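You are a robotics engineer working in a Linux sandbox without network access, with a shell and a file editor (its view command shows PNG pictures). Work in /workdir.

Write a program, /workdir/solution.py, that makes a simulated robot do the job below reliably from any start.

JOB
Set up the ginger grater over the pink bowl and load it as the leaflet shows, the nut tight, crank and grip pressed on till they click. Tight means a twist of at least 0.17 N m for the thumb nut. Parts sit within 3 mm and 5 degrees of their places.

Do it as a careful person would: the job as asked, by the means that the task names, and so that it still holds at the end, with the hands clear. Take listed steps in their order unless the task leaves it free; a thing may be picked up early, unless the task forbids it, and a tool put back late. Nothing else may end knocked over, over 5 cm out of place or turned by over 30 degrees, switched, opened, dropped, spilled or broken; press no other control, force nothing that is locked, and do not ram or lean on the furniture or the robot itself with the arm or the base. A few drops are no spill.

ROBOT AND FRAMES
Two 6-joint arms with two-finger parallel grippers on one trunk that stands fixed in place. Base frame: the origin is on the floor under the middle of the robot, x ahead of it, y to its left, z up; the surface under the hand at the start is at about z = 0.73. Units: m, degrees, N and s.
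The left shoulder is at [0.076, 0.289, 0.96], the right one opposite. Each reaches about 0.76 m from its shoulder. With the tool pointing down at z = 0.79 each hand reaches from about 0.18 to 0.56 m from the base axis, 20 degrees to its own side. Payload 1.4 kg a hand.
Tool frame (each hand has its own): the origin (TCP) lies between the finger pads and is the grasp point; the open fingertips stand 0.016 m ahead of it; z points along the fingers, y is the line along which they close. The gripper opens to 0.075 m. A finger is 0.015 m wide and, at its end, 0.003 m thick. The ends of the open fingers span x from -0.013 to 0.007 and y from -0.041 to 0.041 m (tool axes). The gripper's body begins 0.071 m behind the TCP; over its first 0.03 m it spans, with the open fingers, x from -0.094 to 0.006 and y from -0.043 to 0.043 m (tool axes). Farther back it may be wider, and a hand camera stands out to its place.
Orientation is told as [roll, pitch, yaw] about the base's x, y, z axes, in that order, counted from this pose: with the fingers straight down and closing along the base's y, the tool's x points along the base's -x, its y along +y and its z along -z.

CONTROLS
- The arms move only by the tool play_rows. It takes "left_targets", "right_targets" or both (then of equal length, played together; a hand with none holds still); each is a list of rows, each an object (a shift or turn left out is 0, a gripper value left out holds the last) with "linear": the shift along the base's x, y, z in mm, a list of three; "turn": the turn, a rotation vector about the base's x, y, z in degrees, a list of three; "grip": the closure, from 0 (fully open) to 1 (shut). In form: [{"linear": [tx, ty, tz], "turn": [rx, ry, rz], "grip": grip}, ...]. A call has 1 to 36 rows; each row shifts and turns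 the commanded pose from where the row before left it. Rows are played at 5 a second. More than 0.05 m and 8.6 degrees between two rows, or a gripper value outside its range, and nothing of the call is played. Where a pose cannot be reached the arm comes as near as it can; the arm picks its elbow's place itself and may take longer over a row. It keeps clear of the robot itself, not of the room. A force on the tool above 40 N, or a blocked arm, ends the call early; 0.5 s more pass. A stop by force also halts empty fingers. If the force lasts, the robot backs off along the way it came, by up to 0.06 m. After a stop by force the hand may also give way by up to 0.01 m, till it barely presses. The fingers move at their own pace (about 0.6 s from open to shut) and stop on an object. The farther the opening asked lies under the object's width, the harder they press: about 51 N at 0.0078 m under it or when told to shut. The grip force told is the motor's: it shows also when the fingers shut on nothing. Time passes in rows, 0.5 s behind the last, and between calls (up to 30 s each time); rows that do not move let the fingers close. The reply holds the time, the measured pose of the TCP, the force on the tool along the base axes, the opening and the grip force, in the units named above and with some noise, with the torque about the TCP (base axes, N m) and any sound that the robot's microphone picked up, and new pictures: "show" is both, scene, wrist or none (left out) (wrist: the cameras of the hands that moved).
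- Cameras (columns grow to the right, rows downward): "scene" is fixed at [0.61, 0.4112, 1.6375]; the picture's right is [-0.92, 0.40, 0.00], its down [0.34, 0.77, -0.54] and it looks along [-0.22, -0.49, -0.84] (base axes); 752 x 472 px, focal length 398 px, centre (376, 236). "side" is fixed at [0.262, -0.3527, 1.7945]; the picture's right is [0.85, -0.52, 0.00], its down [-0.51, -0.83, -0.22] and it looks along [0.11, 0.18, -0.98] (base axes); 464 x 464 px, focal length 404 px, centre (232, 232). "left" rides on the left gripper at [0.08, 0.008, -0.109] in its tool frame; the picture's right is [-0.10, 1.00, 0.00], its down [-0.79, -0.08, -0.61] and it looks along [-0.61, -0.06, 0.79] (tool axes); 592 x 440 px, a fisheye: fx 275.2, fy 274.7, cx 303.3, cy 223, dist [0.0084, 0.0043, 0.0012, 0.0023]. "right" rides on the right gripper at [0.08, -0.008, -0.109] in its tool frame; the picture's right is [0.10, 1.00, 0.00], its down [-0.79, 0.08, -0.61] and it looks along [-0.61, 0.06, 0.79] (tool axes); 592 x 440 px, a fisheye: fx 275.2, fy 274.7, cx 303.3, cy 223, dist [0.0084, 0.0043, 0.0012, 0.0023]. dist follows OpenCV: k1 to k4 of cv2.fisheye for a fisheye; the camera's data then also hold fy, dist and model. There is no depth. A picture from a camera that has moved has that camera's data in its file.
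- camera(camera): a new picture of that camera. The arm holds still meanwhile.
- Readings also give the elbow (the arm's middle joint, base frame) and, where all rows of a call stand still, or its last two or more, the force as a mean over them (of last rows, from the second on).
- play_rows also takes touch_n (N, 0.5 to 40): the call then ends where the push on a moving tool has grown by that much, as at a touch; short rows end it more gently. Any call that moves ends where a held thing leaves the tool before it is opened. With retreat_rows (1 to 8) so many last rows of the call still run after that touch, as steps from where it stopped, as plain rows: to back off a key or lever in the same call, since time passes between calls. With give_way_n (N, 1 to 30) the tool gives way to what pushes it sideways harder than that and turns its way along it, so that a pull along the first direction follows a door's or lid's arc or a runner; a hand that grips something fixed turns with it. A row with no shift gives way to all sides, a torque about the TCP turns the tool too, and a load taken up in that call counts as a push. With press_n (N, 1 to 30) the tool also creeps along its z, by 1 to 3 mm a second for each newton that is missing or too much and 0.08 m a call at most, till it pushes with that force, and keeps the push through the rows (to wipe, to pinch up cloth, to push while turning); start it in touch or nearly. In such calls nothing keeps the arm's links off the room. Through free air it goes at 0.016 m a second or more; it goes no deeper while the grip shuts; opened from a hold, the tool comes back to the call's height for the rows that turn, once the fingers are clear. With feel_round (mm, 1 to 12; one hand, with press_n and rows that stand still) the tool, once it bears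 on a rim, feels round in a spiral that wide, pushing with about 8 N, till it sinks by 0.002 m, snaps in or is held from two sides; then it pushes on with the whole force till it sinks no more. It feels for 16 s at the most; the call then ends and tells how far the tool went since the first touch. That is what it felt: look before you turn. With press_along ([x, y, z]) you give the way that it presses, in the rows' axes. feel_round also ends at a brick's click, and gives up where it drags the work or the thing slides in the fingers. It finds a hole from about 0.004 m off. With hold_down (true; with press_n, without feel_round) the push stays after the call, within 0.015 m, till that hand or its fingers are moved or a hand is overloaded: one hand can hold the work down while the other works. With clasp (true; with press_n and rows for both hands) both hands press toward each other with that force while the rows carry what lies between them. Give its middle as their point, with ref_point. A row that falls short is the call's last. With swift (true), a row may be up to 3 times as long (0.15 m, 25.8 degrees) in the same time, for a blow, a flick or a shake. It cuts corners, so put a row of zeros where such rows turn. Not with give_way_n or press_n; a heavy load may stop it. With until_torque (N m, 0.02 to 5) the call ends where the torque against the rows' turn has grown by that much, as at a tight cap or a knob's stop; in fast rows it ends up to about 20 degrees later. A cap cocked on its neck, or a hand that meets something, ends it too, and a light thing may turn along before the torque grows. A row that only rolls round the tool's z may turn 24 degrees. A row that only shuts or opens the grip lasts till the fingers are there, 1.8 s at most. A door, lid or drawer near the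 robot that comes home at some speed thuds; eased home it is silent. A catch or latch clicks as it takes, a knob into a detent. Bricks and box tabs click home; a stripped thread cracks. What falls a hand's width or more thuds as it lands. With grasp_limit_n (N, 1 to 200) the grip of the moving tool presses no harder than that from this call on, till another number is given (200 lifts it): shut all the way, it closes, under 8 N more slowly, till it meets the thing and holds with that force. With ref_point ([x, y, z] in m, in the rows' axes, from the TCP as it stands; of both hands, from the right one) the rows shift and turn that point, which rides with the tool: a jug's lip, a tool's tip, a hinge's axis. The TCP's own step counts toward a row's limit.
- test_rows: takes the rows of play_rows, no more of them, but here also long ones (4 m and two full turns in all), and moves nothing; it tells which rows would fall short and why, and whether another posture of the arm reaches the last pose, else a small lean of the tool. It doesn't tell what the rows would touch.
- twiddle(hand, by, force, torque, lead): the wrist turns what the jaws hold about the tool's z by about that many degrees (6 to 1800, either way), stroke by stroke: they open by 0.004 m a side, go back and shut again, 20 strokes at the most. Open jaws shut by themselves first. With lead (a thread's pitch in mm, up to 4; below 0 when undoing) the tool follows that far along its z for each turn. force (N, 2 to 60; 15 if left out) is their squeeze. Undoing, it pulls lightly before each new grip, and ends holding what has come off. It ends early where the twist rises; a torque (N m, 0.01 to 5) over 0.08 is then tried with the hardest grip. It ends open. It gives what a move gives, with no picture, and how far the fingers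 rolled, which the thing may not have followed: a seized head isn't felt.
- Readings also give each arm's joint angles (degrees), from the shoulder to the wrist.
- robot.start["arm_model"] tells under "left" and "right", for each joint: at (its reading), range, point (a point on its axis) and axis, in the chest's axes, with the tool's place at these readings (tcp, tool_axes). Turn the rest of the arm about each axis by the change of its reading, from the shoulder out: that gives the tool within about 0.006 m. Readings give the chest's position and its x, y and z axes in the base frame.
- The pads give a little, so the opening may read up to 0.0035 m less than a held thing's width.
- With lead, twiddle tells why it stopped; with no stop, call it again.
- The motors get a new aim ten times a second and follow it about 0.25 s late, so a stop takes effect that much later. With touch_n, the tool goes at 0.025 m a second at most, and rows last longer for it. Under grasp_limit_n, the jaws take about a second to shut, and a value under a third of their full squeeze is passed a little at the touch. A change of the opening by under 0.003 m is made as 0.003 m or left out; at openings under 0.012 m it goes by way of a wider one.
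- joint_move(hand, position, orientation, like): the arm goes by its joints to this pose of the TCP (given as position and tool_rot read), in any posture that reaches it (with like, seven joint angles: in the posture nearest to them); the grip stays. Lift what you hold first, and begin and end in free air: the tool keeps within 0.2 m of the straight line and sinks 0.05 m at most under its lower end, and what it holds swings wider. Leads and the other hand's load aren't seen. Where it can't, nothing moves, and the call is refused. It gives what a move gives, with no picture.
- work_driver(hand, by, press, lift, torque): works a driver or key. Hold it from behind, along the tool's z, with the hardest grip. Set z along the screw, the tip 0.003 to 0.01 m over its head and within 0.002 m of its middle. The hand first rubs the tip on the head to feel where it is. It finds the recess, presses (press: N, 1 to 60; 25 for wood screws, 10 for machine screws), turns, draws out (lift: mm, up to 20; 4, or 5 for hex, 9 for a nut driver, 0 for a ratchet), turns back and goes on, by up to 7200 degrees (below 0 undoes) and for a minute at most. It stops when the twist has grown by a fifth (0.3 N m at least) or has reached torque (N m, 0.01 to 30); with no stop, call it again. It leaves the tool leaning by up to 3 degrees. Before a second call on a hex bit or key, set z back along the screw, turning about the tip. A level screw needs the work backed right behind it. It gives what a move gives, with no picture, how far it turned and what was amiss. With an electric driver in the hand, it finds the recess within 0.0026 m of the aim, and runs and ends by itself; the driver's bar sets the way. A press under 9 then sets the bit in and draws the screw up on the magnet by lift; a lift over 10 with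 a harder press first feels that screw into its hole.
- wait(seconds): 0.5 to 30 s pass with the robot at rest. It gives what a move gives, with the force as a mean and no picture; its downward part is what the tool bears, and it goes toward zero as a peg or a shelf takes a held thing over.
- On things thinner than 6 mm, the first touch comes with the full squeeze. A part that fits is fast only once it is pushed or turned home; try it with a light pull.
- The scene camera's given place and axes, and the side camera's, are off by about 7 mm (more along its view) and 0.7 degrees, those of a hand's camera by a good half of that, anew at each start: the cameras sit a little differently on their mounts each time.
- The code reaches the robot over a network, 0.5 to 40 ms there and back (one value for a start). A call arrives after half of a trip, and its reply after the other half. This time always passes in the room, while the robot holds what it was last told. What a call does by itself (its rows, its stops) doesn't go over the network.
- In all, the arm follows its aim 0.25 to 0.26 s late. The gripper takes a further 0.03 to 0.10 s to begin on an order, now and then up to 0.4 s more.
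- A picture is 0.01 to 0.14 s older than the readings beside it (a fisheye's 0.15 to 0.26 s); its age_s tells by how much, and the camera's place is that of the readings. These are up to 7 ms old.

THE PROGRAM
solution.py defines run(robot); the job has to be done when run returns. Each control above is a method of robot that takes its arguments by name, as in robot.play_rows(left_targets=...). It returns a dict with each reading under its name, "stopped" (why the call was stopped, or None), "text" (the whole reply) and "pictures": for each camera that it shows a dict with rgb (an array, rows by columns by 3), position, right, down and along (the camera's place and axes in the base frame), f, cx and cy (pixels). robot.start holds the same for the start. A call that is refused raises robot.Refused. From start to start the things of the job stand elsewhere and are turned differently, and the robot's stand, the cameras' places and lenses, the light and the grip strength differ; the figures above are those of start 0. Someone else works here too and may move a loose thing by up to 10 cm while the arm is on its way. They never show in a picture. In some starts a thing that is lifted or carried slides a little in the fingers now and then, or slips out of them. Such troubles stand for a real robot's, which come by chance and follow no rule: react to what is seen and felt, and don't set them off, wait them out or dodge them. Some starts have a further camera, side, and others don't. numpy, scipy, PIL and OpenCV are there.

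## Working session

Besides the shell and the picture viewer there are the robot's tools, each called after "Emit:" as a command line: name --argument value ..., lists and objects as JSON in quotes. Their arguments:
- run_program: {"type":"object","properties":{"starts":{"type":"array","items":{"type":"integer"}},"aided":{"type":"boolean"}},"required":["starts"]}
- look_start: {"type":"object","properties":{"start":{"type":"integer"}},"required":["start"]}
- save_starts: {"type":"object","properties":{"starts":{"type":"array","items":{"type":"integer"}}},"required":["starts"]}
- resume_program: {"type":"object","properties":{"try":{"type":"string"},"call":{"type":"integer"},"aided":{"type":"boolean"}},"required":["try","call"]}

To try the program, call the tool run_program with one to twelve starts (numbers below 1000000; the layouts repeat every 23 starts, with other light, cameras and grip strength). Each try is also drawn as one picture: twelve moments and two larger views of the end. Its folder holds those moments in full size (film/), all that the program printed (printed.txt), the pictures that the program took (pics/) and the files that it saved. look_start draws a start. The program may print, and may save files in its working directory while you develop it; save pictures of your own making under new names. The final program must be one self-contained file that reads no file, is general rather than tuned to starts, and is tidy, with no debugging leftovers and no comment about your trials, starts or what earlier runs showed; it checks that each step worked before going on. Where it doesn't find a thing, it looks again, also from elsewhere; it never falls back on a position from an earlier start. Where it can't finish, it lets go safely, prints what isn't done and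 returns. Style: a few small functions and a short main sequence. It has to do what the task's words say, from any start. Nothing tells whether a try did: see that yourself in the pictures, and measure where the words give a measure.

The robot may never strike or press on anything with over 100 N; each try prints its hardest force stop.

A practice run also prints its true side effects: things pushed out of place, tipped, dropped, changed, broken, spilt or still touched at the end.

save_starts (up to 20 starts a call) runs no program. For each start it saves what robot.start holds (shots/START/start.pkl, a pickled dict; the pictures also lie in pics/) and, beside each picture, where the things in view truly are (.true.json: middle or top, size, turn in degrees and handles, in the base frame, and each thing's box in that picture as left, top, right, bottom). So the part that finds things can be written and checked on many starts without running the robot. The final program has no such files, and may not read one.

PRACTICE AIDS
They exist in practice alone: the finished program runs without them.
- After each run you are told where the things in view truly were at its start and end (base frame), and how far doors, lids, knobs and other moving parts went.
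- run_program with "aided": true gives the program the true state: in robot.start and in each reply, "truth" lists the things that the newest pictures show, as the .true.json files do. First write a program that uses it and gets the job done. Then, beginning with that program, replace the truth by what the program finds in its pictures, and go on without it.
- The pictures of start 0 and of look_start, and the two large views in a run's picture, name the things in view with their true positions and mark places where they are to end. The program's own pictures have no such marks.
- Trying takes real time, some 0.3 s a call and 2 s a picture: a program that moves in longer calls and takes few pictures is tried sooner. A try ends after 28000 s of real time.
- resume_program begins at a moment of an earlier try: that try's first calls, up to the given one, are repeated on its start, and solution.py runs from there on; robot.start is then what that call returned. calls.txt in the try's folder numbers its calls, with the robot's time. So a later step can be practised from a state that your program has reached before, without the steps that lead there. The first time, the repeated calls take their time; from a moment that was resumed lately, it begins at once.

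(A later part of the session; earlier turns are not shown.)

```bash
cd /workdir; grep -h "would meet" runs/0[5-7]*/log.txt | sed 's/  */ /g' | sed 's/.*the arm would meet/meet/; s/;.*//' | sort | uniq -c; grep -n "SETBACK\|!!" runs/072_start16?/log.txt | cut -c1-200; sed -n '160,200p' runs/071_start168/calls.txt | tr '\n' ';'; cat dev/t_fall2.py dev/t_drop2.py | head -90; cat dev/m4.py
```

```text
      1 meet the other arm
      4 meet the robot's body
runs/072_start168/log.txt:768: 690   !! play_rows stopped in row 1 (left hand): the held thing left the tool; the commanded pose is now the measured one stopped in row 1 (left hand): the held thing le
runs/072_start168/log.txt:771: 691   SETBACK the drum slipped out of the fingers
160 281.9 s play_rows;161 283.0 s play_rows;162 284.6 s play_rows;163 284.6 s camera;164 293.9 s play_rows;165 299.3 s play_rows;166 300.2 s play_rows;167 301.0 s play_rows;168 302.1 s play_rows;169 303.8 s play_rows;170 308.8 s play_rows;171 308.8 s camera;172 335.0 s play_rows;173 335.0 s camera;174 346.1 s play_rows;175 346.1 s camera;176 360.6 s play_rows;177 360.7 s camera;178 366.2 s play_rows;179 366.2 s camera;180 374.1 s play_rows;181 374.1 s camera;182 385.2 s play_rows;183 385.2 s camera;184 390.1 s play_rows;185 390.1 s camera;186 398.2 s play_rows;187 400.6 s play_rows;188 402.4 s play_rows;189 402.4 s camera;190 405.6 s play_rows;191 405.6 s camera;192 420.4 s play_rows;193 420.4 s camera;194 438.1 s play_rows;195 438.1 s camera;196 448.5 s play_rows;197 450.1 s play_rows;198 450.1 s camera;199 459.3 s play_rows;200 459.3 s camera;exec(open('fake.py').read().split("if __name__=='__main__'")[0])
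w=full(1); _D.f=open('/tmp/fall.txt','w'); a=w.right
for t in w.things: t.known=0.
for th in (w.column,w.nut,w.housing,w.crank,w.grip,w.hopper,w.ginger,w.pusher):
    K=th.kind; yaws=np.arange(0,360,30); th.fallen=True
    ok=[np.isfinite(grasp_costs(a,th,on_table(430,-250,yaws)@f,LIFT)).any(1) for f in K.falls]
    home=np.isfinite(grasp_costs(a,th,(on_table(430,-250,yaws)[:,None]@shift(z=3)@turn('x',10)@turn('z',np.arange(0,360,90))@K.rests[0]).reshape(-1,4,4),LIFT)).any((0,1))|ok[0].any(0)
    print(th.name,*[f"{f[2,:3].round(1)} lift {o.any(1).sum()} home {(o&home).any(1).sum()} other {max((o&p.any(0)).any(1).sum() for p in ok if p is not o)} |".replace('  ',' ') for f,o in list(zip(K.falls,ok))[len(K.rests):]])
src=open('t_drop.py').read().split('rg=np')[0].replace('<body><freejoint/><geom type="cylinder" size=".0114 .018" mass=".015"/></body>','<body><freejoint/><geom type="cylinder" size=".0114 .018" mass=".015"/></body>'*2)
exec(src); rg=np.random.default_rng(0)
def drop(m,d,x,h,lean=0,other=None):
    mujoco.mj_resetData(m,d); d.qpos[:3]=(x/1e3,rg.normal(0,.001),.018+h/1000); d.qpos[3:7]=np.roll(Rt.from_rotvec(rg.normal((0,-lean,0),1.5,3),degrees=True).as_quat(),1); d.qvel[3:6]=rg.normal(0,.5,3)
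    d.qpos[7:10]=(1,0,0) if other is None else (other/1e3,rg.normal(0,.001),.0185)
    mujoco.mj_step(m,d,450); return d.xmat[1][8]<.99 or (d.xmat[2][8]<.99 if other else d.qpos[0]<.0065)
for mu,tc,seg in itertools.product((.3,.6,.9),(.004,),(0,16)):
    m=model(mu,tc,seg); d=mujoco.MjData(m)
    print(mu,seg,[(c,int(sum(drop(m,d,*c) for _ in range(100)))) for c in ((12.5,24),(12.5,17),(11.5,13),(10.5,9),(12.5,9,4),(15,35,0,-11),(14,25,0,-11),(12.5,17,0,-12))])
@harness
def run(robot):
    w=begin(robot); S=seats(w)
    for th in (w.hopper,w.ginger,w.second_ginger,w.pusher):
        if th.fitted: continue
        seat=S[th]; a=fetch(th,seat.costs)
        if th.kind is GINGER:
            bring(a,th,seat); enter(a,th,seat,seat.depth-8); slide(a,-seat.pose[:3,2],seat.miss[2]-seat.short+1,1); seat.miss; let_go(a,seat.host); th.put(seat.host,seat.place,spread(2,2,.5,3,3,0))
            watch(th,seat,w.arms); seat.miss
        else:
            insert(a,th,seat); let_go(a,seat.host); confirm(th,seat)
        snap(w,th.name)
    for a in w.arms: rest(a)
```

```bash
cd /workdir; cat dev/t_lost2.py; sed -n 1,70p dev/fake.py | cut -c1-220; cat dev/load.py; cat runs/071_start168/pics/230_right.json
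```

```text
exec(open('t_dbg.py').read())
import json
w,R_=state('054_start46','3',274); th=w.nut; lose(th); th.known=0.
f='../runs/054_start46/pics/311_right.png'
a=w.right; a.loosen(spread(*PLAY)*2)
p=json.load(open(f[:-3]+'json')); p['rgb']=cv2.imread(f)[...,::-1].copy(); v=View(p,a.camera)
_t=take_in
def take_in(view,found):
    print([(round(s[0],2),[t.name for t in w.things if t.kind is s[1]][0],s[2][2,2].round(1),s[3][:3,3].round()) for s in found[:8]])
    _t(view,found)
scan(v)
cv2.imwrite('../v/a.png',cv2.resize(np.hstack([p['rgb'][100:300,380:540,::-1],np.repeat(np.clip(v.tints[TAN][100:300,380:540,None]*80,0,255),3,2).astype(np.uint8)]),None,fx=3,fy=3))
"""Offline: an ideal robot and ideal sight, to test the planning on all layouts."""
exec(open('t_lay.py').read().split("if __name__")[0])
exec(open('m.py').read().split('_attempt,_steps')[0])
G=globals()
def _play(paths,**o):
    for a,p in paths.items():
        assert np.isfinite(p).all()
        a.aim=p[-1]; a.read=np.clip(p[-1],LOWEST-1,HIGHEST+1); a.correct(0); _D.n+=1
        if slack(p[-1])<-1: log('LIMIT',a,p[-1])
def _jaws(a,width,squeeze=200): a.width=float(min(width,75)) if width else getattr(a,'want',0); _D.n+=1
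def _take(a,th,g,width): a.want=width; _th(a,th,g,width)
_th=take_hold
def _inspect(th):
    w,spot=th.world,th.middle
    arm=min(w.arms,key=lambda arm:(arm.busy,norm(spot-SHOULDER[arm.side]))); rest(arm.other)
    point_camera(arm,spot,[th],unit(w.chance.normal(EYE[:2,:3],0.5)),150+norm(th.shape.half)); th.known=3.; th.lead=1.
def _slide2(a,way,length,push,stride=4):
    if (length,push)==(16,2): length=5
    if (length,push)==(35,2): length=26
    if (length,push) in((7,2),(15,2)): return 0.
    if (length,push)==(20,6): length=1
    if push and a.held and length>4 and push!=1: length-=4*(push!=2)
    drive({a:a.joints_for(shift(*way*length)@a.pose)}); return length
def _haul(a,moves,way):
    for m in moves[-1:]: drive({a:a.joints_for(shift(*m)@a.pose)})
def _twist(a,axis,angle,push,stride=8):
    _o['twist'](a,axis,angle,0,stride); _D.tw=getattr(_D,'tw',0)+max(angle,0); return 1. if _D.tw>300 else 0.
_pc=press_crank
def _press(a,c): a.want=0; a.world.clicked=True; _pc(a,c)
_bg=best_grasp
def _best(a,th,kind,*p):
    if kind is GRIP_CLAMP: a.world.clicked=True
    return _bg(a,th,kind,*p)
def _angle(w):
    point_camera(w.right,w.crank.pose[:3,3],[w.crank],w.crank.pose[:3,:2].T,170)
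    if not w.grip.fitted: return 0
    a=yaw_of(inv(w.crank.pose)@turn('y',90)); w.drum.place=w.drum.place@turn('z',-a); _D.ca=getattr(_D,'ca',0)+1
    return (28,-28,0)[(_D.ca-1)%3]
def _survey(w):
    for a in w.arms: rest(a)
G.update(play=_play,set_jaws=_jaws,take_hold=_take,inspect=_inspect,slide=_slide2,haul=_haul,twist=_twist,press_crank=_press,best_grasp=_best,crank_angle=_angle,survey=_survey,look=lambda *a:True,make_sure=lambda *a:None
def one(i,seed=0):
    w=full(i); w.chance=np.random.default_rng(seed); _D.f=open(f'/tmp/fake{i}.txt','w'); _D.n=0; _D.tw=0; _D.ca=0; _D.depth=0; t0=time.time(); out=[]
    for name,step,arg in steps(w):
        log('STEP',name)
        for k in range(3):
            try: step(arg); break
            except Setback as e:
                out.append(f'{name}: {e}'); free_hands([w.right] if name in ("crank","grip") and w.crank.fitted else w.arms)
        else: out.append('FAILED'); break
    L=open(f'/tmp/fake{i}.txt').read()
    print(i,'calls',_D.n,'drags',L.count('> drag'),'downs',L.count('> set_down'),'lim',L.count('LIMIT'),'site',w.base.pose[:2,3].round(),yaw_of(w.base.pose).round(),f'{time.time()-t0:.0f}s',list(dict.fromkeys(out)),flush
    return w
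if __name__=='__main__':
    for i in map(int,sys.argv[1:]): one(i,int(os.environ.get('SEED',0)))
import glob,pickle,sys,time,os,json
os.system('rm -f /workdir/v/a.png')
_src=''.join(open(f).read() for f in sorted(glob.glob('/workdir/src/[0-8]*.py')))
open('/tmp/_lib.py','w').write(_src)
exec(compile(_src,'/tmp/_lib.py','exec'))
np.set_printoptions(precision=2,suppress=True,linewidth=170)
def sheet(ims,w,f='/workdir/v/a.png'):
    ims=list(ims)
    while len(ims)%w: ims.append(np.zeros_like(ims[0]))
    cv2.imwrite(f,np.vstack([np.hstack(ims[i:i+w]) for i in range(0,len(ims),w)]))
def overlay(view,items,n=500,pad=8,gamma=.7,roi=None,blockers=(),text=''):
    px=[visible_lines(view,g,p,blockers)[1] for g,p in items]
    a=np.vstack(px) if roi is None else roi
    if len(a)==0: a=np.array([[0,0],[591,439.]])
    c=(a.min(0)+a.max(0))/2; s=(a.max(0)-a.min(0)).max()+2*pad; k=n/s
    M=np.array([[-k,0,n/2+k*c[0]],[0,-k,n/2+k*c[1]]])
    im=cv2.warpAffine(view.rgb,M,(n,n),flags=cv2.INTER_CUBIC).astype(np.float32)
    im=np.ascontiguousarray((np.clip(im/max(np.percentile(im,99.5),1),0,1)**gamma*255).astype(np.uint8)[...,::-1])
    for q,col in zip(px,[(0,255,0),(255,255,0),(255,0,0),(0,255,255)]*5):
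        for u in q@M[:,:2].T+M[:,2]: cv2.circle(im,(int(u[0]*16),int(u[1]*16)),14,col,-1,cv2.LINE_AA,4)
    cv2.putText(im,text,(3,14),0,.45,(255,60,0),1,cv2.LINE_AA)
    return im
def pics(run): return pickle.load(open(glob.glob(f'/workdir/runs/{run}/pics.pkl')[0],'rb'))
def tru(p,name):
    t=[t for t in p['truth'] if name in t['name']]
    return t[-1] if t else None
{"position": [0.628, -0.061, 0.9425], "right": [-0.556, -0.68, -0.4781], "down": [-0.7942, 0.2648, 0.5469], "along": [-0.2453, 0.6838, -0.6873], "f": 275.2, "cx": 303.3, "cy": 223.0, "fy": 274.7, "dist": [0.0084, 0.0043, 0.0012, 0.0023], "model": "fisheye", "age_s": 0.25}
```

```bash
cd /workdir/dev; cat t_dbg.py; cat > t_168.py <<'E'
exec(open('t_lay.py').read().split("if __name__")[0])
import json
_D.f=open('/tmp/l168.txt','w')
w=full(7); 
for t in w.things: t.lead=1.
lay_down(w.base,on_table(429,48,-110),2); w.bowl.put(w.base,shift(-39,0,15.7),spread(.4,.5))
def pic(n):
    f=glob.glob(f'../runs/071_start168/pics/{n:03d}_*.png')[0]; a=w.left if 'left' in f else w.right
    p=json.load(open(f[:-3]+'json')); p['rgb']=cv2.imread(f)[...,::-1].copy()
    E=shift(*np.array(p['position'])*1000); E[:3,:3]=np.array([p['right'],p['down'],p['along']]).T
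    before=a.read; a.read=a.aim=joints_for(a.side,E@inv(MOUNT[a.side])); a.loosen(spread(*PLAY)*min(abs(a.read-before).max()/60,1)); a.correct(0)
    v=View(p,a.camera); a.lens=v; v.rgb=p['rgb']; return v
for n,a in((2,w.left),(4,w.right)):
    v=pic(n); a.width=75.; G=globals(); _ph=photograph; photograph=lambda a:v; calibrate_camera(a); photograph=_ph
w.right.width=20.; w.left.width=20.
for n in (173,174,178): scan(pic(n)); observe(pic(n),w.base,w.bowl)
lose(w.column); w.column.known=0.
_t=take_in
def take_in(view,found):
    if found[0][1].shape.tint==RED: print('   ',[(round(s[0],2),[t.name for t in w.things if t.kind is s[1]][0],(view.camera.pose@s[3])[2,:3].round(2).tolist()) for s in found[:3]])
    _t(view,found)
if __name__=='__main__':
  ims=[]; c=w.column
  for n in (204,206,209,211,213,216,218,222,225,227,230,233,235,238,240,242,246,248):
    v=pic(n); scan(v); r=observe(pic(n),c) if c.known else None
    print(n,round(c.known,2),round(c.lead,2),c.middle.round(),c.pose[2,:3].round(2),r and round(r.score,2), c.known and lifting_cost(c).round(1))
    if c.known and len(ims)<12: ims.append(overlay(v,[([(c.shape,EYE)],inv(v.camera.pose)@c.pose)],330,30,text=str(n)))
  sheet(ims,4)
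E
python3 t_168.py
```

```text
exec(open("/workdir/dev/t_plan.py").read().split("if __name__")[0])
import zlib,base64
def state(run,tag,n=None):
    d=glob.glob(f'../runs/{run}')[0]; R_=pickle.load(open(d+'/rec.pkl','rb')); w=world(int(d.split('start')[1])%23)
    globals()['photograph']=lambda a:a.lens
    restore(w,base64.b64encode(zlib.compress(R_[1][tag][1])))
    for m in R_[2] if n else []:
        if m[0]<=n: a=getattr(w,m[1]); a.aim,a.read=m[4],m[5]; a.correct(0)
    return w,R_
def why(a,th,tool,width):
    w=a.world; j=a.joints_for(tool); c,r=arm_balls(a,j,width); out=[]
    for nm,pl in [('trunk',(TRUNK,EYE))]+[(t.name,(t.shape,t.pose)) for t in w.things if t is not th and t.known]:
        g=gap_to([pl],c[:,None],r); 
        if g.min()<8: out.append((nm,round(float(g.min()),1),at(inv(tool),c[g.argmin()]).round().tolist()))
    print(j.round(),'slack',slack(j).round(1),out,'fence',fence_gap(w,c,r).round())
def whynot(a,t,k=None,pose=None,n=3,spare=24):
    k=k or t.kind; tools=((t.pose if pose is None else pose)@k.folds)[:,None]@k.grasps
    j=a.joints_for(tools); ok=(slack(j)>2)&(tools[...,2,2]<.1); print('reach',ok.sum(),'sound',(ok&sound_grasps(k)).sum()); ok&=sound_grasps(k)
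    if not ok.any(): return
    wd=opening(np.broadcast_to(k.widths,ok.shape)[ok],spare); g=elbow_room(a,t,j[ok],wd)
    for b in np.argsort(-g)[:n]: print('  gap',g[b].round(1),wd[b],tools[ok][b][2,:3].round(2),end=' '); why(a,t,tools[ok][b],wd[b])
    [(np.float64(0.57), 'column', [0.99, -0.04, -0.13]), (np.float64(0.41), 'column', [-0.99, 0.0, -0.12])]
204 0.57 0.16 [534. -19. 747.] [ 1.   0.  -0.1] 0.44 1.2
206 0.57 0.16 [534. -19. 747.] [ 1.   0.  -0.1] 0.55 1.2
    [(np.float64(0.52), 'column', [1.0, -0.05, -0.03]), (np.float64(0.49), 'column', [-1.0, 0.02, -0.03]), (np.float64(0.39), 'column', [-0.0, -0.89, -0.46])]
209 1.1 0.19 [535. -19. 747.] [ 1. -0. -0.] 0.72 1.1
    [(np.float64(0.54), 'column', [1.0, -0.09, -0.03]), (np.float64(0.45), 'column', [-1.0, 0.06, -0.05]), (np.float64(0.37), 'column', [-0.0, -0.89, -0.45])]
211 1.64 0.27 [535. -19. 747.] [ 1. -0. -0.] 0.67 1.1
    [(np.float64(0.45), 'column', [1.0, -0.07, -0.06])]
213 2.09 0.42 [535. -19. 747.] [ 1. -0. -0.] 0.58 1.2
216 2.09 0.42 [535. -19. 747.] [ 1. -0. -0.] 0.35 1.2
    [(np.float64(0.54), 'column', [-0.99, 0.08, -0.13]), (np.float64(0.48), 'column', [0.99, -0.03, -0.13]), (np.float64(0.45), 'column', [-0.99, 0.02, -0.13])]
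218 2.63 0.36 [534. -19. 747.] [ 1.  -0.  -0.1] 0.37 1.2
    [(np.float64(0.35), 'column', [1.0, -0.0, -0.04])]
222 2.98 0.41 [534. -19. 747.] [ 1.  -0.  -0.1] 0.34 1.2
    [(np.float64(0.4), 'column', [-0.01, 0.01, -1.0]), (np.float64(0.37), 'column', [0.01, -0.0, -1.0]), (np.float64(0.36), 'column', [0.01, -0.03, -1.0])]
225 2.98 0.41 [534. -19. 747.] [ 1.  -0.  -0.1] 0.35 1.2
227 2.98 0.41 [535. -19. 747.] [ 1.  -0.  -0.1] 0.38 1.2
    [(np.float64(0.44), 'column', [-0.01, 0.91, -0.42])]
230 2.98 0.27 [535. -19. 747.] [ 1.  -0.  -0.1] 0.5 1.2
    [(np.float64(0.44), 'column', [-1.0, 0.04, -0.07]), (np.float64(0.42), 'column', [1.0, 0.01, -0.07]), (np.float64(0.36), 'column', [-0.01, -0.88, -0.47])]
233 3.87 0.24 [535. -19. 747.] [ 1.  -0.  -0.1] 0.62 1.2
    [(np.float64(0.56), 'column', [0.99, -0.07, -0.11])]
235 4.43 0.51 [535. -20. 747.] [ 1.  -0.  -0.1] 0.58 1.1
    [(np.float64(0.53), 'column', [-0.99, 0.02, -0.11]), (np.float64(0.51), 'column', [1.0, -0.01, -0.08])]
238 4.96 0.48 [534. -22. 747.] [ 1.  -0.  -0.1] 0.73 1.2
    [(np.float64(0.59), 'column', [0.99, -0.02, -0.12]), (np.float64(0.59), 'column', [-0.99, 0.02, -0.12])]
240 5.56 0.48 [534. -22. 747.] [ 1.  -0.  -0.1] 0.72 1.2
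242 5.56 0.48 [534. -22. 747.] [ 1.  -0.  -0.1] 0.65 1.2
246 5.56 0.48 [534. -22. 747.] [ 1.  -0.  -0.1] 0.25 1.2
248 5.56 0.48 [534. -22. 747.] [ 1.  -0.  -0.1] 0.43 1.2
```

View /workdir/v/a.png

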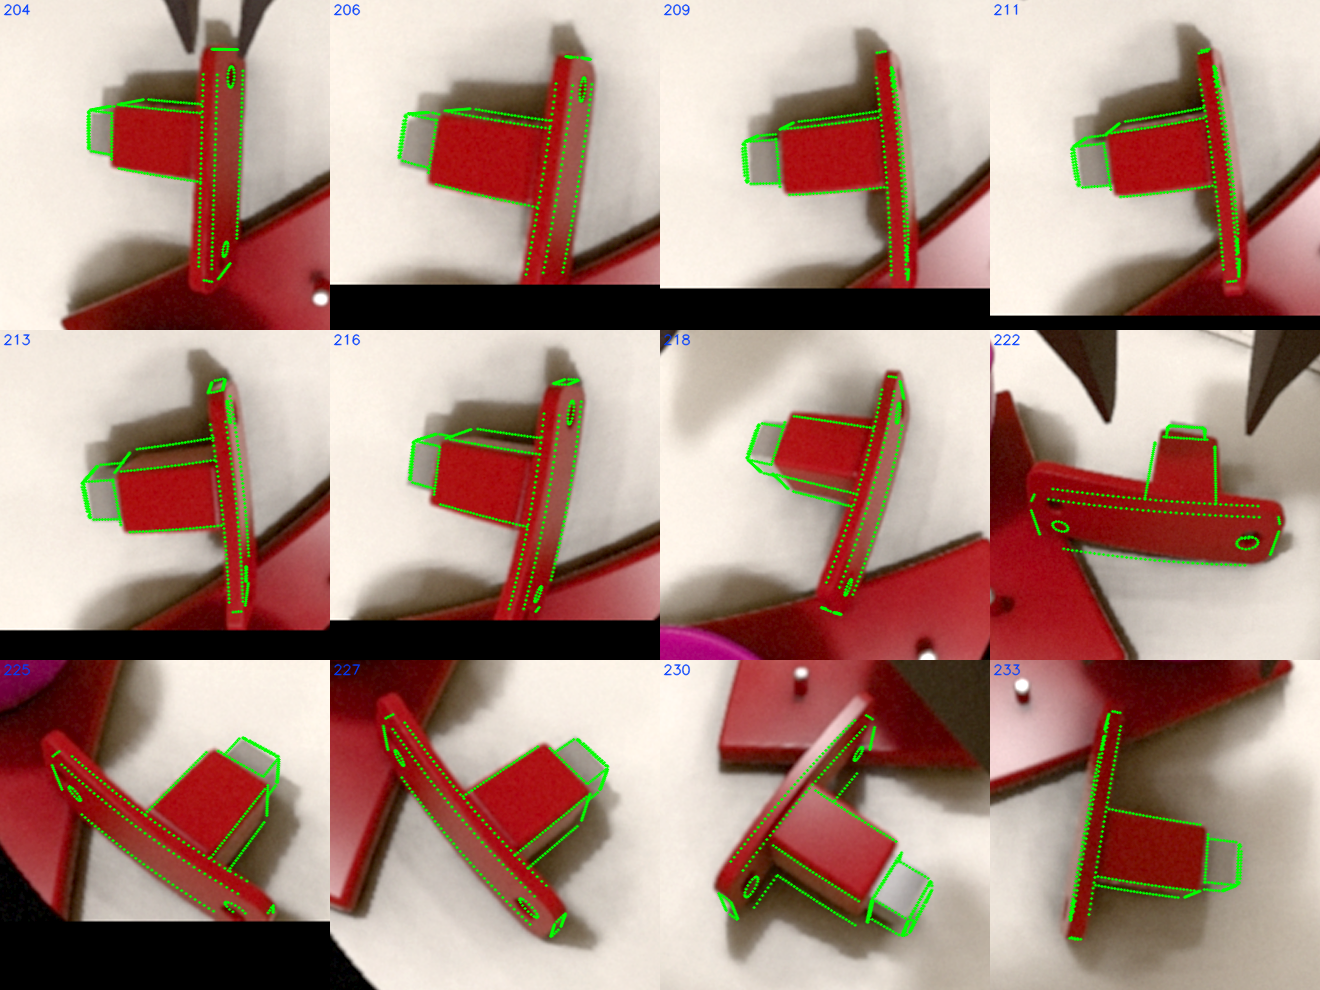

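```bash
cd /workdir/dev; python3 - <<'E'
from sub import *
redef('70','perched','''def propped(thing, pose):
    """Whether a thing may have fallen on another one, or against it."""
    return thing.dropped and gap_to(obstacles(thing.world, thing), at(pose, thing.kind.skin), np.zeros(len(thing.kind.skin))) < 10
''')
sub('70','ASKEW * perched(thing, pose)) @','ASKEW * propped(thing, pose)) @')
sub('70','ASKEW * perched(thing, pose))\n','ASKEW * propped(thing, pose))\n')
E
grep -n perched ../src/*; python3 t_168.py | grep -v "^ "; cat > t_168b.py <<'E'
exec(open('t_168.py').read().split("if __name__=='__main__':\n  ims")[0])
c=w.column
for n in (204,206,209,211,213,216,218): scan(pic(n))
seat=Seat(w.column, w.base, shift(60, -11, 15.2), 15.8)
print([seat.costs(a).min() for a in w.arms],[np.isfinite(seat.costs(a)).sum() for a in w.arms])
for a in w.arms: print(a.side,'goal',np.flatnonzero(np.isfinite(seat.costs(a))),'here',np.flatnonzero(np.isfinite(grasp_costs(a,c,[c.pose],LIFT)[0,0])))
for k in range(6):
    t0=time.time(); print(len(free_spots(c)),end=' ')
    try: r=next_hop(c,seat.costs); print(r[0].side,r[2],(c.pose@r[1])[2,:3].round(2),r[3] is not None and to_step(r[3]).round(),time.time()-t0)
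    except Setback as e: print(e)
E
python3 t_168b.py
```

```text
204 0.63 0.17 [532. -20. 751.] [ 1.  -0.2 -0.1] 0.88 1.6
206 0.63 0.17 [532. -19. 751.] [ 1.  -0.2 -0.1] 0.87 1.6
209 1.17 0.16 [532. -19. 751.] [ 1.  -0.2 -0.1] 0.74 1.6
211 1.69 0.16 [532. -19. 751.] [ 1.  -0.2 -0.1] 0.75 1.6
213 1.69 0.07 [532. -19. 751.] [ 1.  -0.2 -0.1] 0.69 1.6
216 2.71 0.17 [532. -19. 751.] [ 1.  -0.2 -0.1] 0.84 1.5
218 3.4 0.22 [533. -20. 751.] [ 1.  -0.2 -0.1] 0.88 1.6
222 3.81 0.28 [533. -20. 751.] [ 1.  -0.2 -0.1] 0.71 1.6
225 3.81 0.28 [533. -20. 751.] [ 1.  -0.2 -0.1] 0.79 1.6
227 3.81 0.28 [533. -20. 751.] [ 1.  -0.2 -0.1] 0.81 1.6
230 4.33 0.4 [533. -20. 751.] [ 1.  -0.2 -0.1] 0.85 1.6
233 4.8 0.35 [533. -20. 751.] [ 1.  -0.2 -0.1] 0.74 1.6
235 5.37 0.62 [533. -20. 751.] [ 1.  -0.2 -0.1] 0.93 1.6
238 5.95 0.57 [533. -20. 751.] [ 1.  -0.2 -0.1] 0.88 1.6
240 6.57 0.53 [533. -21. 751.] [ 1.  -0.2 -0.1] 0.94 1.6
242 7.1 0.53 [533. -21. 750.] [ 1.  -0.2 -0.1] 0.86 1.6
246 7.1 0.53 [533. -21. 750.] [ 1.  -0.2 -0.1] 0.75 1.6
248 7.1 0.48 [533. -21. 750.] [ 1.  -0.2 -0.1] 0.73 1.6
    [(np.float64(0.63), 'column', [0.98, -0.17, -0.12]), (np.float64(0.46), 'column', [-0.99, -0.02, -0.13])]
    [(np.float64(0.54), 'column', [-1.0, 0.08, -0.03]), (np.float64(0.53), 'column', [1.0, -0.07, -0.02]), (np.float64(0.39), 'column', [-0.0, -0.89, -0.46])]
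    [(np.float64(0.52), 'column', [-0.99, 0.1, -0.0]), (np.float64(0.52), 'column', [0.99, -0.1, -0.0]), (np.float64(0.48), 'column', [-0.99, 0.16, -0.03])]
    [(np.float64(0.38), 'column', [-0.99, 0.09, 0.06])]
    [(np.float64(0.63), 'column', [0.98, -0.14, -0.12]), (np.float64(0.53), 'column', [-0.98, 0.13, -0.12])]
    [(np.float64(0.69), 'column', [0.98, -0.15, -0.13]), (np.float64(0.64), 'column', [-0.98, 0.16, -0.13])]
[np.float64(1.1919507339396556), np.float64(1.0994852017278474)] [np.int64(14), np.int64(21)]
left goal [15 16 17 18 53 54 55 84 85 86 87 88 89 90] here []
right goal [ 48  49  50  51  52  53  54  84  85  86  87  88  89  90  91 127 128 129 130 131 132] here [41 42]
170 no grasp suits the column
191 no grasp suits the column
167 no grasp suits the column
157 no grasp suits the column
190 no grasp suits the column
181 no grasp suits the column
```

```bash
cd /workdir/dev; cat > t_168c.py <<'E'
exec(open('t_168.py').read().split("if __name__=='__main__':\n  ims")[0])
take_in=_t
c=w.column
for n in (204,206,209,211,213,216,218): scan(pic(n))
seat=Seat(w.column, w.base, shift(60, -11, 15.2), 15.8)
print(COLUMN.falls[:,2,:].round(2)); print('sound',np.flatnonzero(sound_grasps(COLUMN)))
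spots=free_spots(c); ways=np.array([stance_near(COLUMN.falls,s)[0] for s in spots]); print(np.bincount(ways))
down=spot_costs(w.arms,c,spots); up=spot_costs(w.arms,c,[at_rest(c,s) for s in spots])
for i in np.flatnonzero(ways==stance_near(COLUMN.falls,c.pose)[0]):
    print(spots[i][:3,3].round(),spots[i][:3,2].round(1),[np.flatnonzero(np.isfinite(d[i])).tolist() for d in down],[np.flatnonzero(np.isfinite(d[i])).tolist() for d in up])
E
python3 t_168c.py
```

```text
[[ 0.   0.   1.   0. ]
 [-1.   0.  -0.1 18.3]
 [-0.  -0.9 -0.5 49.9]
 [ 1.   0.  -0.1 18.3]
 [-0.   0.8 -0.7 43.9]
 [-0.   0.  -1.  70. ]]
sound [  5   6   7   8   9  10  11  12  13  14  15  16  17  18  19  20  21  22  23  24  25  26  27  41  42  43  44  45  46  47  48  49  50  51  52  53  54  55  56  57  58  59  60  61  62  63  72  73  74
  80  81  82  83  84  85  86  87  88  89  90  91  92  93  94  95  96  97  98  99 108 109 110 111 112 113 114 115 116 117 118 119 120 121 122 123 124 125 126 127 128 129 130 131 132 133 134]
[106  10  22   7  10  15]
[576. 236. 768.] [ 0.4  0.8 -0.4] [[], []] [[41, 42], []]
[ 540. -283.  761.] [ 0.8 -0.5  0.2] [[], []] [[], [44]]
[ 594. -166.  748.] [-1.   0.3 -0. ] [[], [23, 24, 25, 26]] [[], [23, 24, 25, 26]]
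[ 603. -233.  748.] [-1.  -0.1 -0. ] [[], []] [[], []]
[572. -51. 748.] [ 1.  -0.2 -0. ] [[], [41]] [[], [41]]
[552. -19. 763.] [ 0.6 -0.8 -0.2] [[], [25, 26, 27, 42, 43, 44, 45, 46]] [[], []]
[ 613. -267.  748.] [-1. -0. -0.] [[], []] [[], []]
```

```bash
cd /workdir/dev; cat t_fall.py; echo ------; cat t_drops.py; echo -----; cat t_lay.py | head -20
```

```text
exec(open('fake.py').read().split("if __name__=='__main__'")[0])
i=int(sys.argv[1]); w=full(i); _D.f=open(f'/tmp/fall{i}.txt','w'); import copy
for name,step,arg in steps(w):
    th=arg.thing if isinstance(arg,Seat) else dict(drum=w.drum,crank=w.crank,grip=w.grip).get(name,w.nut if 'nut' in name else None)
    if th and th is not w.second_ginger:
        snap(w,'s'); blob=base64.b64encode(zlib.compress(_D.snaps['s'][1])); out=[]
        for k,f in enumerate(th.kind.falls):
            if k<len(th.kind.rests) and th is not w.drum: continue
            P=free_spots(th)[0]; lay_down(th,on_table(*P[:2,3],np.random.uniform(0,360))@f); th.rests=th.kind.falls; n=open(_D.f.name).read().count('> set_down'); _D.tw=0
            try: step(arg); r='ok'
            except Setback as e: r=str(e)[:14]
            out.append(f"{f[2,:3].round(1)}{r}{open(_D.f.name).read().count('> set_down')-n}".replace('  ',' '))
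            G['photograph']=lambda a:a.lens; restore(w,blob)
        print(name,*out,flush=True)
    step(arg)
------
from load import *
import re
for d in sorted(glob.glob('../runs/'+sys.argv[1])):
    R=pickle.load(open(d+'/rec.pkl','rb')); L=open(d+'/log.txt').read().split('\n')
    for i,l in enumerate(L):
        if ' DROP ' in l:
            n,_,name,row=l.split(); n=int(n); row=int(row)
            pre=[m for m in R[2] if m[0]<=n][-1]; P=links(pre[1],pre[5])[-1][:3,3]
            tr=[x for x in L[:i] if '> travel' in x][-1]; G=links(pre[1],np.array([float(x) for x in re.findall(r'-?\d+\.\d*',tr)]))[-1][:3,3]
            nxt=[' '.join(x.split())[:46] for x in L[i+1:] if re.search(r'> (pick \w+ '+name+r'|rake)|SETBACK|STEP',x)][:3]
            print(d[-3:],n,name,row,P.round(),G.round(),nxt[1:])
-----
exec(open('t_dbg.py').read())
def draw(w,i,extra=(),S=.27):
    im=np.full((200,330,3),255,np.uint8); f=lambda p:np.c_[165-p[:,1]*S,222-p[:,0]*S].astype(np.int32)
    cv2.polylines(im,[cv2.convexHull(f(w.table))],True,(200,200,200))
    for t in layouts.truth(i):
        if t['name'] not in _NAMES.values() or t['name']=='leaflet':
            cv2.fillPoly(im,[f(at(on_table(*np.array(t['centre'][:2])*1000,t['yaw']),np.array([(1,1,0),(1,-1,0),(-1,-1,0),(-1,1,0)])*t['size']*500))],(255,200,150))
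    for t in w.things:
        cv2.polylines(im,[cv2.convexHull(f(at(t.pose,t.shape.corners)))],True,(0,140,0) if t is w.cradle else (0,0,200))
        if t not in (w.base,w.cradle): cv2.putText(im,t.name[:3],tuple(f(t.middle[None]+(0,30,0))[0].tolist()),0,.33,(0,0,0))
    for P,c in [(w.base.pose,(0,0,200))]+[(P,(255,0,0)) for P in extra]:
        cv2.polylines(im,[cv2.convexHull(f(at(P,BASE.shape.corners)))],True,c)
        for q in f(at(P,[(60,30,0),(60,-52,0)])): cv2.circle(im,tuple(q.tolist()),2,c,-1)
    cv2.drawMarker(im,tuple(f(np.array([(380,50)]))[0].tolist()),(0,0,0),0,6)
    cv2.putText(im,str(i),(2,14),0,.5,(0,0,0)); im[0]=0; im[:,0]=0; return im
def full(i):
    w=world(i); w.cradle.put(w,w.drum.pose@inv(CRADLED),spread(0)); w.cradle.known=1.; w.table=np.vstack([at(t.pose,t.shape.corners)[:,:2] for t in w.things if t.known]); return w
if __name__=='__main__': sheet([draw(full(i),i) for i in range(23)],4)
```

```bash
cd /workdir/dev; cat > t_fall3.py <<'E'
exec(open('fake.py').read().split("if __name__=='__main__'")[0])
i=int(sys.argv[1]); w=full(i); _D.f=open(f'/tmp/fall{i}.txt','w'); rg=np.random.default_rng(i)
cache=f'/tmp/states{i}.pkl'
if not os.path.exists(cache):
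    S={}
    for name,step,arg in steps(w):
        snap(w,'s'); S[name]=base64.b64encode(zlib.compress(_D.snaps['s'][1])); step(arg)
    pickle.dump(S,open(cache,'wb'))
S=pickle.load(open(cache,'rb')); _ph=G['photograph']; out=[]
class Done(Exception): pass
def _enter(*a): raise Done
G['enter']=_enter
only=os.environ.get('ONLY')
for name,step,arg in steps(w):
    th={'column':w.column,'housing':w.housing,'pusher':w.pusher,'hopper':w.hopper,'first ginger':w.ginger,'thumb nut':w.nut,'crank':w.crank,'drum':w.drum}.get(name)
    for k in range(2 if th else 0):
        G['photograph']=lambda a:a.lens; restore(w,S[name]); G['photograph']=_ph
        while True:
            f=th.kind.falls[rg.choice([j for j,f in enumerate(th.kind.falls) if abs(f[2,2])<.3 or th is w.crank])]
            P=on_table(*(th.middle+(w.base.middle-th.middle)*rg.uniform(0,1))[:2]+rg.normal(0,35,2),rg.uniform(0,360))@f
            if gap_to(obstacles(w,th),at(P,th.kind.skin),np.zeros(len(th.kind.skin)))>1 and on_top(w,at(P,th.kind.skin))>-30: break
        if only and f'{th.name[:4]}{k}' not in only: continue
        th.rests=th.kind.falls; lay_down(th,P); n=open(_D.f.name).read().count('> set_down'); t0=time.time(); w.chance=np.random.default_rng(k); log('CASE',th,k,P)
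        for tr in range(3):
            try: _D.depth=0; step(arg)
            except Done: r='ok'; break
            except Setback as e: r='FAIL '+str(e)[:22]; free_hands(w.arms)
        out.append(f"{th.name[:4]}{k} {r}"+f"/{tr}"*bool(tr)+f" {open(_D.f.name).read().count('> set_down')-n} {time.time()-t0:.0f}s|")
print(i,*out,flush=True)
E
export OMP_NUM_THREADS=1 OPENBLAS_NUM_THREADS=1; time (echo 7 1 3 8 12 16 | xargs -n1 -P2 timeout 550 python3 t_fall3.py 2>&1 | tail -20 | cut -c1-600)
```

```text
Still running in the background as job /tmp/bash_jobs.1000/b02419006d25 (pid 22320).
```

```bash
cd /workdir; for d in runs/0[4-7]*_start{8,31,54,77,100,123,146}; do [ -f $d/log.txt ] && grep -q " plan " $d/log.txt && echo $d && grep " plan " $d/log.txt | sed 's/  */ /g' | cut -c1-200 | (head -1; tail -3); done 2>/dev/null | tail -24; cat dev/t_site.py | head -30
```

```text
runs/048_start8
 23 plan [ 590.2 -195.8] 45.56 (0 534 -216 71) (1 496 -151 110) (0 556 -255 136) (1 496 -151 153) (0 595 -187 178) (1 510 -218 -147) ()
runs/049_start8
 25 plan [ 591.1 -193.2] 45.66 (0 557 -164 64) (1 546 -223 32) (0 589 -239 12) (1 560 -249 -2) (0 589 -259 -11) (1 544 -259 -33) (0 578 -288 -43) (1 568 -229 -46) (1 487 -162 -101) ()
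runs/053_start54
 29 plan [ 590.9 -193.1] 45.77 (1 533 -241 14) (0 591 -290 -18) (1 510 -222 -48) (1 465 -144 -84) (0 471 -174 -89) (1 476 -144 -98) (nut)
runs/054_start54
 28 plan [ 590.3 -194.7] -134.47 (1 425 -195 -138) (housing column nut)
runs/055_start100
 23 plan [ 590.9 -192.1] 45.82 (0 556 -163 64) (1 543 -237 24) (0 600 -258 0) (1 540 -258 -27) (0 563 -277 -35) (1 495 -160 -76) (1 472 -141 -92) ()
runs/058_start123
 22 plan [ 587.2 -197. ] -134.49 (1 531 -217 -128) (0 541 -158 -128) (1 481 -158 -133) ()
runs/059_start146
 27 plan [ 591.2 -193.6] -134.49 (1 426 -194 -138) (housing column nut)
exec(open('t_dbg.py').read())
from multiprocessing import Pool
w=world(14); w.table=np.array([(200,-550),(650,-450),(650,400),(200,500.)])
S={a.thing:a for _,_,a in steps(w) if isinstance(a,Seat)}
S[w.nut]=Seat(w.nut, w.base, shift(60, -52.1, 22.4), 9.3, handicap=np.where(UPRIGHT, 0, np.inf))
S[w.drum]=Seat(w.drum,w.housing,DRUM_PLACE,70,clear=38,short=10,arm=w.left)
S[w.crank]=Seat(w.crank, w.drum, CRANK_PLACE, 13.9, push=3, short=14, arm=w.right)
S[w.grip]=Seat(w.grip, w.crank, GRIP_PLACE, 16, push=3, short=8, arm=w.right)
S[w.ginger]=Seat(w.ginger,w.hopper,ginger_place(12.5),62,short=22,spare=-4)
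order=[w.bowl,w.column,w.nut,w.housing,w.drum,w.crank,w.grip,w.hopper,w.ginger,w.pusher]
def pickable(th,lim): return ((th.kind.rests[0]@th.kind.folds[:,None]@th.kind.grasps)[...,2,2]<-np.cos(np.radians(lim)))&(abs((th.kind.rests[0]@th.kind.folds[:,None]@th.kind.grasps)[...,2,1])<.2)
def f(p):
    for t in w.things: t.known=0
    w.base.put(w,on_table(*p),spread(0)); w.base.known=2; out={}
    for th in order:
        seat=S[th]; ok=pickable(th,30 if th is w.drum else 45).any(0)
        out[th.name[:4]]=min(seat.costs(a)[ok].min() for a in w.arms)
        if th is w.nut: out['arc']=max(np.ptp(free_arc(a,seat,NUT.grasps[UPRIGHT][0])) for a in w.arms)
        th.put(seat.host,seat.place,spread(0)); th.known=2
        way=-w.drum.pose[:3,2]
        if th is w.drum: out['back']=grasp_costs(w.left,th,[th.pose],(0,0,0),20,28*way).min()
        if th is w.crank: out['hub']=grasp_costs(w.right,th,[th.pose],(0,0,0),20,-25*way,HUB_PRESS).min()
        if th is w.grip: out['clam']=grasp_costs(w.right,th,[th.pose],(0,0,0),20,kind=GRIP_CLAMP).min()
    return out
X=range(310,541,45); Y=range(150,-251,-50); A=(-140,-125,-110,-95,-80)
P=list(itertools.product(X,Y,A)); R=dict(zip(P,Pool(2).map(f,P))); pickle.dump(R,open('/tmp/site.pkl','wb'))
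for a in A:
    print('yaw',a,list(Y))
    for x in X:
        row=[]
```

```bash
cat /tmp/bash_jobs.1000/b02419006d25/std*; cd /workdir; for d in runs/054_start54 runs/055_start100 runs/058_start123 runs/059_start146; do echo $d; grep " plan " $d/log.txt | sed 's/  */ /g' | cut -c1-150 | tail -3; done
```

```text
real	9m44.827s
user	16m51.611s
sys	0m41.771s
1 colu0 ok/1 2 4s| colu1 ok 2 3s| nut0 ok 1 19s| nut1 ok 1 19s| hous0 ok/2 2 6s| hous1 ok 1 3s| drum0 ok 0 1s| drum1 ok 0 1s| cran0 FAIL the crank is out of re/2 1 7s| cran1 ok 0 1s| hopp0 ok 1 4s| hopp1 FAIL the hopper is out of r/2 0 1s| ging0 ok 2 29s| ging1 ok 2 31s| push0 ok 0 5s| push1 ok 0 5s|
7 colu0 ok/1 2 4s| colu1 ok/2 1 5s| nut0 ok 4 41s| nut1 ok 4 38s| hous0 ok 2 4s| hous1 FAIL the housing is out of /2 0 3s| drum0 ok 1 4s| drum1 ok 1 4s| cran0 ok 1 9s| cran1 FAIL the crank is out of re/2 0 5s| hopp0 ok 0 1s| hopp1 ok 0 1s| ging0 ok 2 17s| ging1 ok 1 12s| push0 ok 1 6s| push1 ok 0 5s|
3 colu0 ok 2 3s| colu1 ok 2 3s| nut0 FAIL the nut is out of reac/2 0 2s| nut1 ok 2 29s| hous0 ok 1 5s| hous1 ok 1 4s| drum0 ok 0 1s| drum1 ok 0 1s| cran0 FAIL no grasp suits the cra/2 1 21s| cran1 ok 1 15s| hopp0 ok 1 5s| hopp1 ok 1 6s| ging0 FAIL the ginger is out of r/2 0 2s| ging1 FAIL the ginger is out of r/2 0 2s| push0 ok 0 4s| push1 ok 0 4s|
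8 colu0 FAIL no grasp suits the col/2 0 4s| colu1 ok 0 4s| nut0 ok 2 19s| nut1 ok 2 27s| hous0 ok 1 2s| hous1 ok 0 1s| drum0 ok 2 9s| drum1 ok 2 8s| cran0 FAIL the crank is out of re/2 0 6s| cran1 FAIL no grasp suits the cra/2 0 13s| hopp0 ok 0 1s| hopp1 ok 1 5s| ging0 ok 1 11s| ging1 ok 1 11s| push0 ok 1 5s| push1 ok 0 1s|
12 colu0 ok 1 2s| colu1 ok 1 3s| nut0 ok 2 34s| nut1 ok 2 37s| hous0 ok 0 3s| hous1 ok 1 3s| drum0 ok 0 1s| drum1 ok 1 7s| cran0 FAIL the crank is out of re/2 0 5s| cran1 ok 0 1s| hopp0 FAIL the hopper is out of r/2 0 2s| hopp1 ok 0 1s| ging0 FAIL the ginger is out of r/2 0 2s| ging1 ok 2 27s| push0 ok 0 1s| push1 ok 1 5s|
16 colu0 ok 1 2s| colu1 ok 2 4s| nut0 ok 2 26s| nut1 ok 2 17s| hous0 ok 1 2s| hous1 ok 1 2s| drum0 ok 0 1s| drum1 ok 0 1s| cran0 FAIL the crank is out of re/2 0 5s| cran1 ok 0 1s| hopp0 ok 1 5s| hopp1 ok 1 6s| ging0 ok 2 26s| ging1 ok 2 25s| push0 ok 1 5s| push1 ok 1 6s|
runs/054_start54
 264 plan [ 449.8 -206.9] -62.52 (1 390 -103 -124) (nut)
 298 plan [ 450.3 -207.3] -62.36 (1 390 -103 -123) ()
 325 plan [384.9 -99.6] -124.82 ()
runs/055_start100
 452 plan [ 424.1 -146.7] -104.90 (0 429 -176 -105) (0 392 -111 -121) ()
 472 plan [ 432.9 -175.9] -104.17 (0 395 -111 -119) ()
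 497 plan [ 386.7 -108.4] -115.99 ()
runs/058_start123
 546 plan [ 402.3 -122.7] -110.08 (0 405 -137 -110) (0 390 -111 -116) ()
 567 plan [ 404. -129.4] -109.91 (1 401 -115 -118) ()
 588 plan [ 395.7 -113.3] -119.66 ()
runs/059_start146
 550 plan [ 427.9 -144.3] -96.05 (1 405 -125 -112) (0 397 -112 -116) ()
 568 plan [ 400.3 -128.7] -113.52 (1 398 -114 -122) ()
 586 plan [ 391.4 -111.5] -124.51 ()
```

```bash
cd /workdir/dev; cat > t_fall4.py <<'E'
exec(open('fake.py').read().split("if __name__=='__main__'")[0])
import re
_D.f=open('/tmp/x.txt','w'); ims=[]
CASES=[(1,'crank 0'),(1,'hopper 1'),(7,'housing 1'),(7,'crank 1'),(3,'nut 0'),(3,'crank 0'),(3,'ginger 0'),(3,'ginger 1'),(8,'column 0'),(8,'crank 0'),(8,'crank 1'),(12,'crank 0'),(12,'hopper 0'),(12,'ginger 0'),(16,'crank 0')]
if not os.path.exists('/tmp/cases.pkl'): pickle.dump({(i,c):[l for l in open(f'/tmp/fall{i}.txt') if 'CASE '+c in l][0] for i,c in CASES},open('/tmp/cases.pkl','wb'))
def case(i,c):
    w=full(i); S=pickle.load(open(f'/tmp/states{i}.pkl','rb')); n=c.split()[0]; ph=G['photograph']; G['photograph']=lambda a:a.lens
    restore(w,S[dict(nut='thumb nut',ginger='first ginger').get(n,n)]); G['photograph']=ph; th=getattr(w,n)
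    P=from_step([float(x) for x in pickle.load(open('/tmp/cases.pkl','rb'))[i,c].split('[')[1].split(']')[0].split()])
    th.rests=th.kind.falls; lay_down(th,P); return w,th
if __name__=='__main__':
  for i,c in CASES:
    w,th=case(i,c); print(i,c,th.middle.round(),th.pose[2,:3].round(1),'lift',lifting_cost(th).round(1),'alone',lifting_cost(th,*[t for t in w.things if t is not th]).round(1))
    im=draw(w,f'{i} {c}'); p=th.middle; cv2.circle(im,(int(165-p[1]*.27),int(222-p[0]*.27)),14,(255,0,0)); ims.append(im)
  sheet(ims,4)
E
python3 t_fall4.py
```

```text
1 crank 0 [ 487. -129.  740.] [ 0.2 -0.  -1. ] lift inf alone inf
1 hopper 1 [459.  17. 762.] [-1.  0.  0.] lift inf alone 0.8
7 housing 1 [547.  35. 769.] [ 1. -0.  0.] lift inf alone 1.1
7 crank 1 [ 363. -100.  740.] [ 0.2  0.  -1. ] lift inf alone inf
3 nut 0 [ 477. -160.  742.] [-1. -0. -0.] lift inf alone 0.7
3 crank 0 [ 486. -290.  741.] [-0.1 -1.  -0. ] lift 0.7 alone 0.7
3 ginger 0 [365. -11. 741.] [-1. -0.  0.] lift inf alone 0.8
3 ginger 1 [358. -28. 741.] [-1. -0.  0.] lift inf alone 0.8
8 column 0 [ 500. -151.  747.] [ 1.  0. -0.] lift inf alone 0.8
8 crank 0 [ 494. -347.  740.] [ 0.2 -0.  -1. ] lift inf alone inf
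8 crank 1 [ 528. -232.  741.] [-0.1 -1.   0. ] lift 0.7 alone 0.7
12 crank 0 [ 447. -306.  740.] [ 0.2  0.  -1. ] lift inf alone inf
12 hopper 0 [ 395. -167.  762.] [-1.  0. -0.] lift inf alone 0.5
12 ginger 0 [334. 197. 741.] [-1. -0.  0.] lift inf alone 0.7
16 crank 0 [ 462. -269.  740.] [ 0.2  0.  -1. ] lift inf alone inf
```

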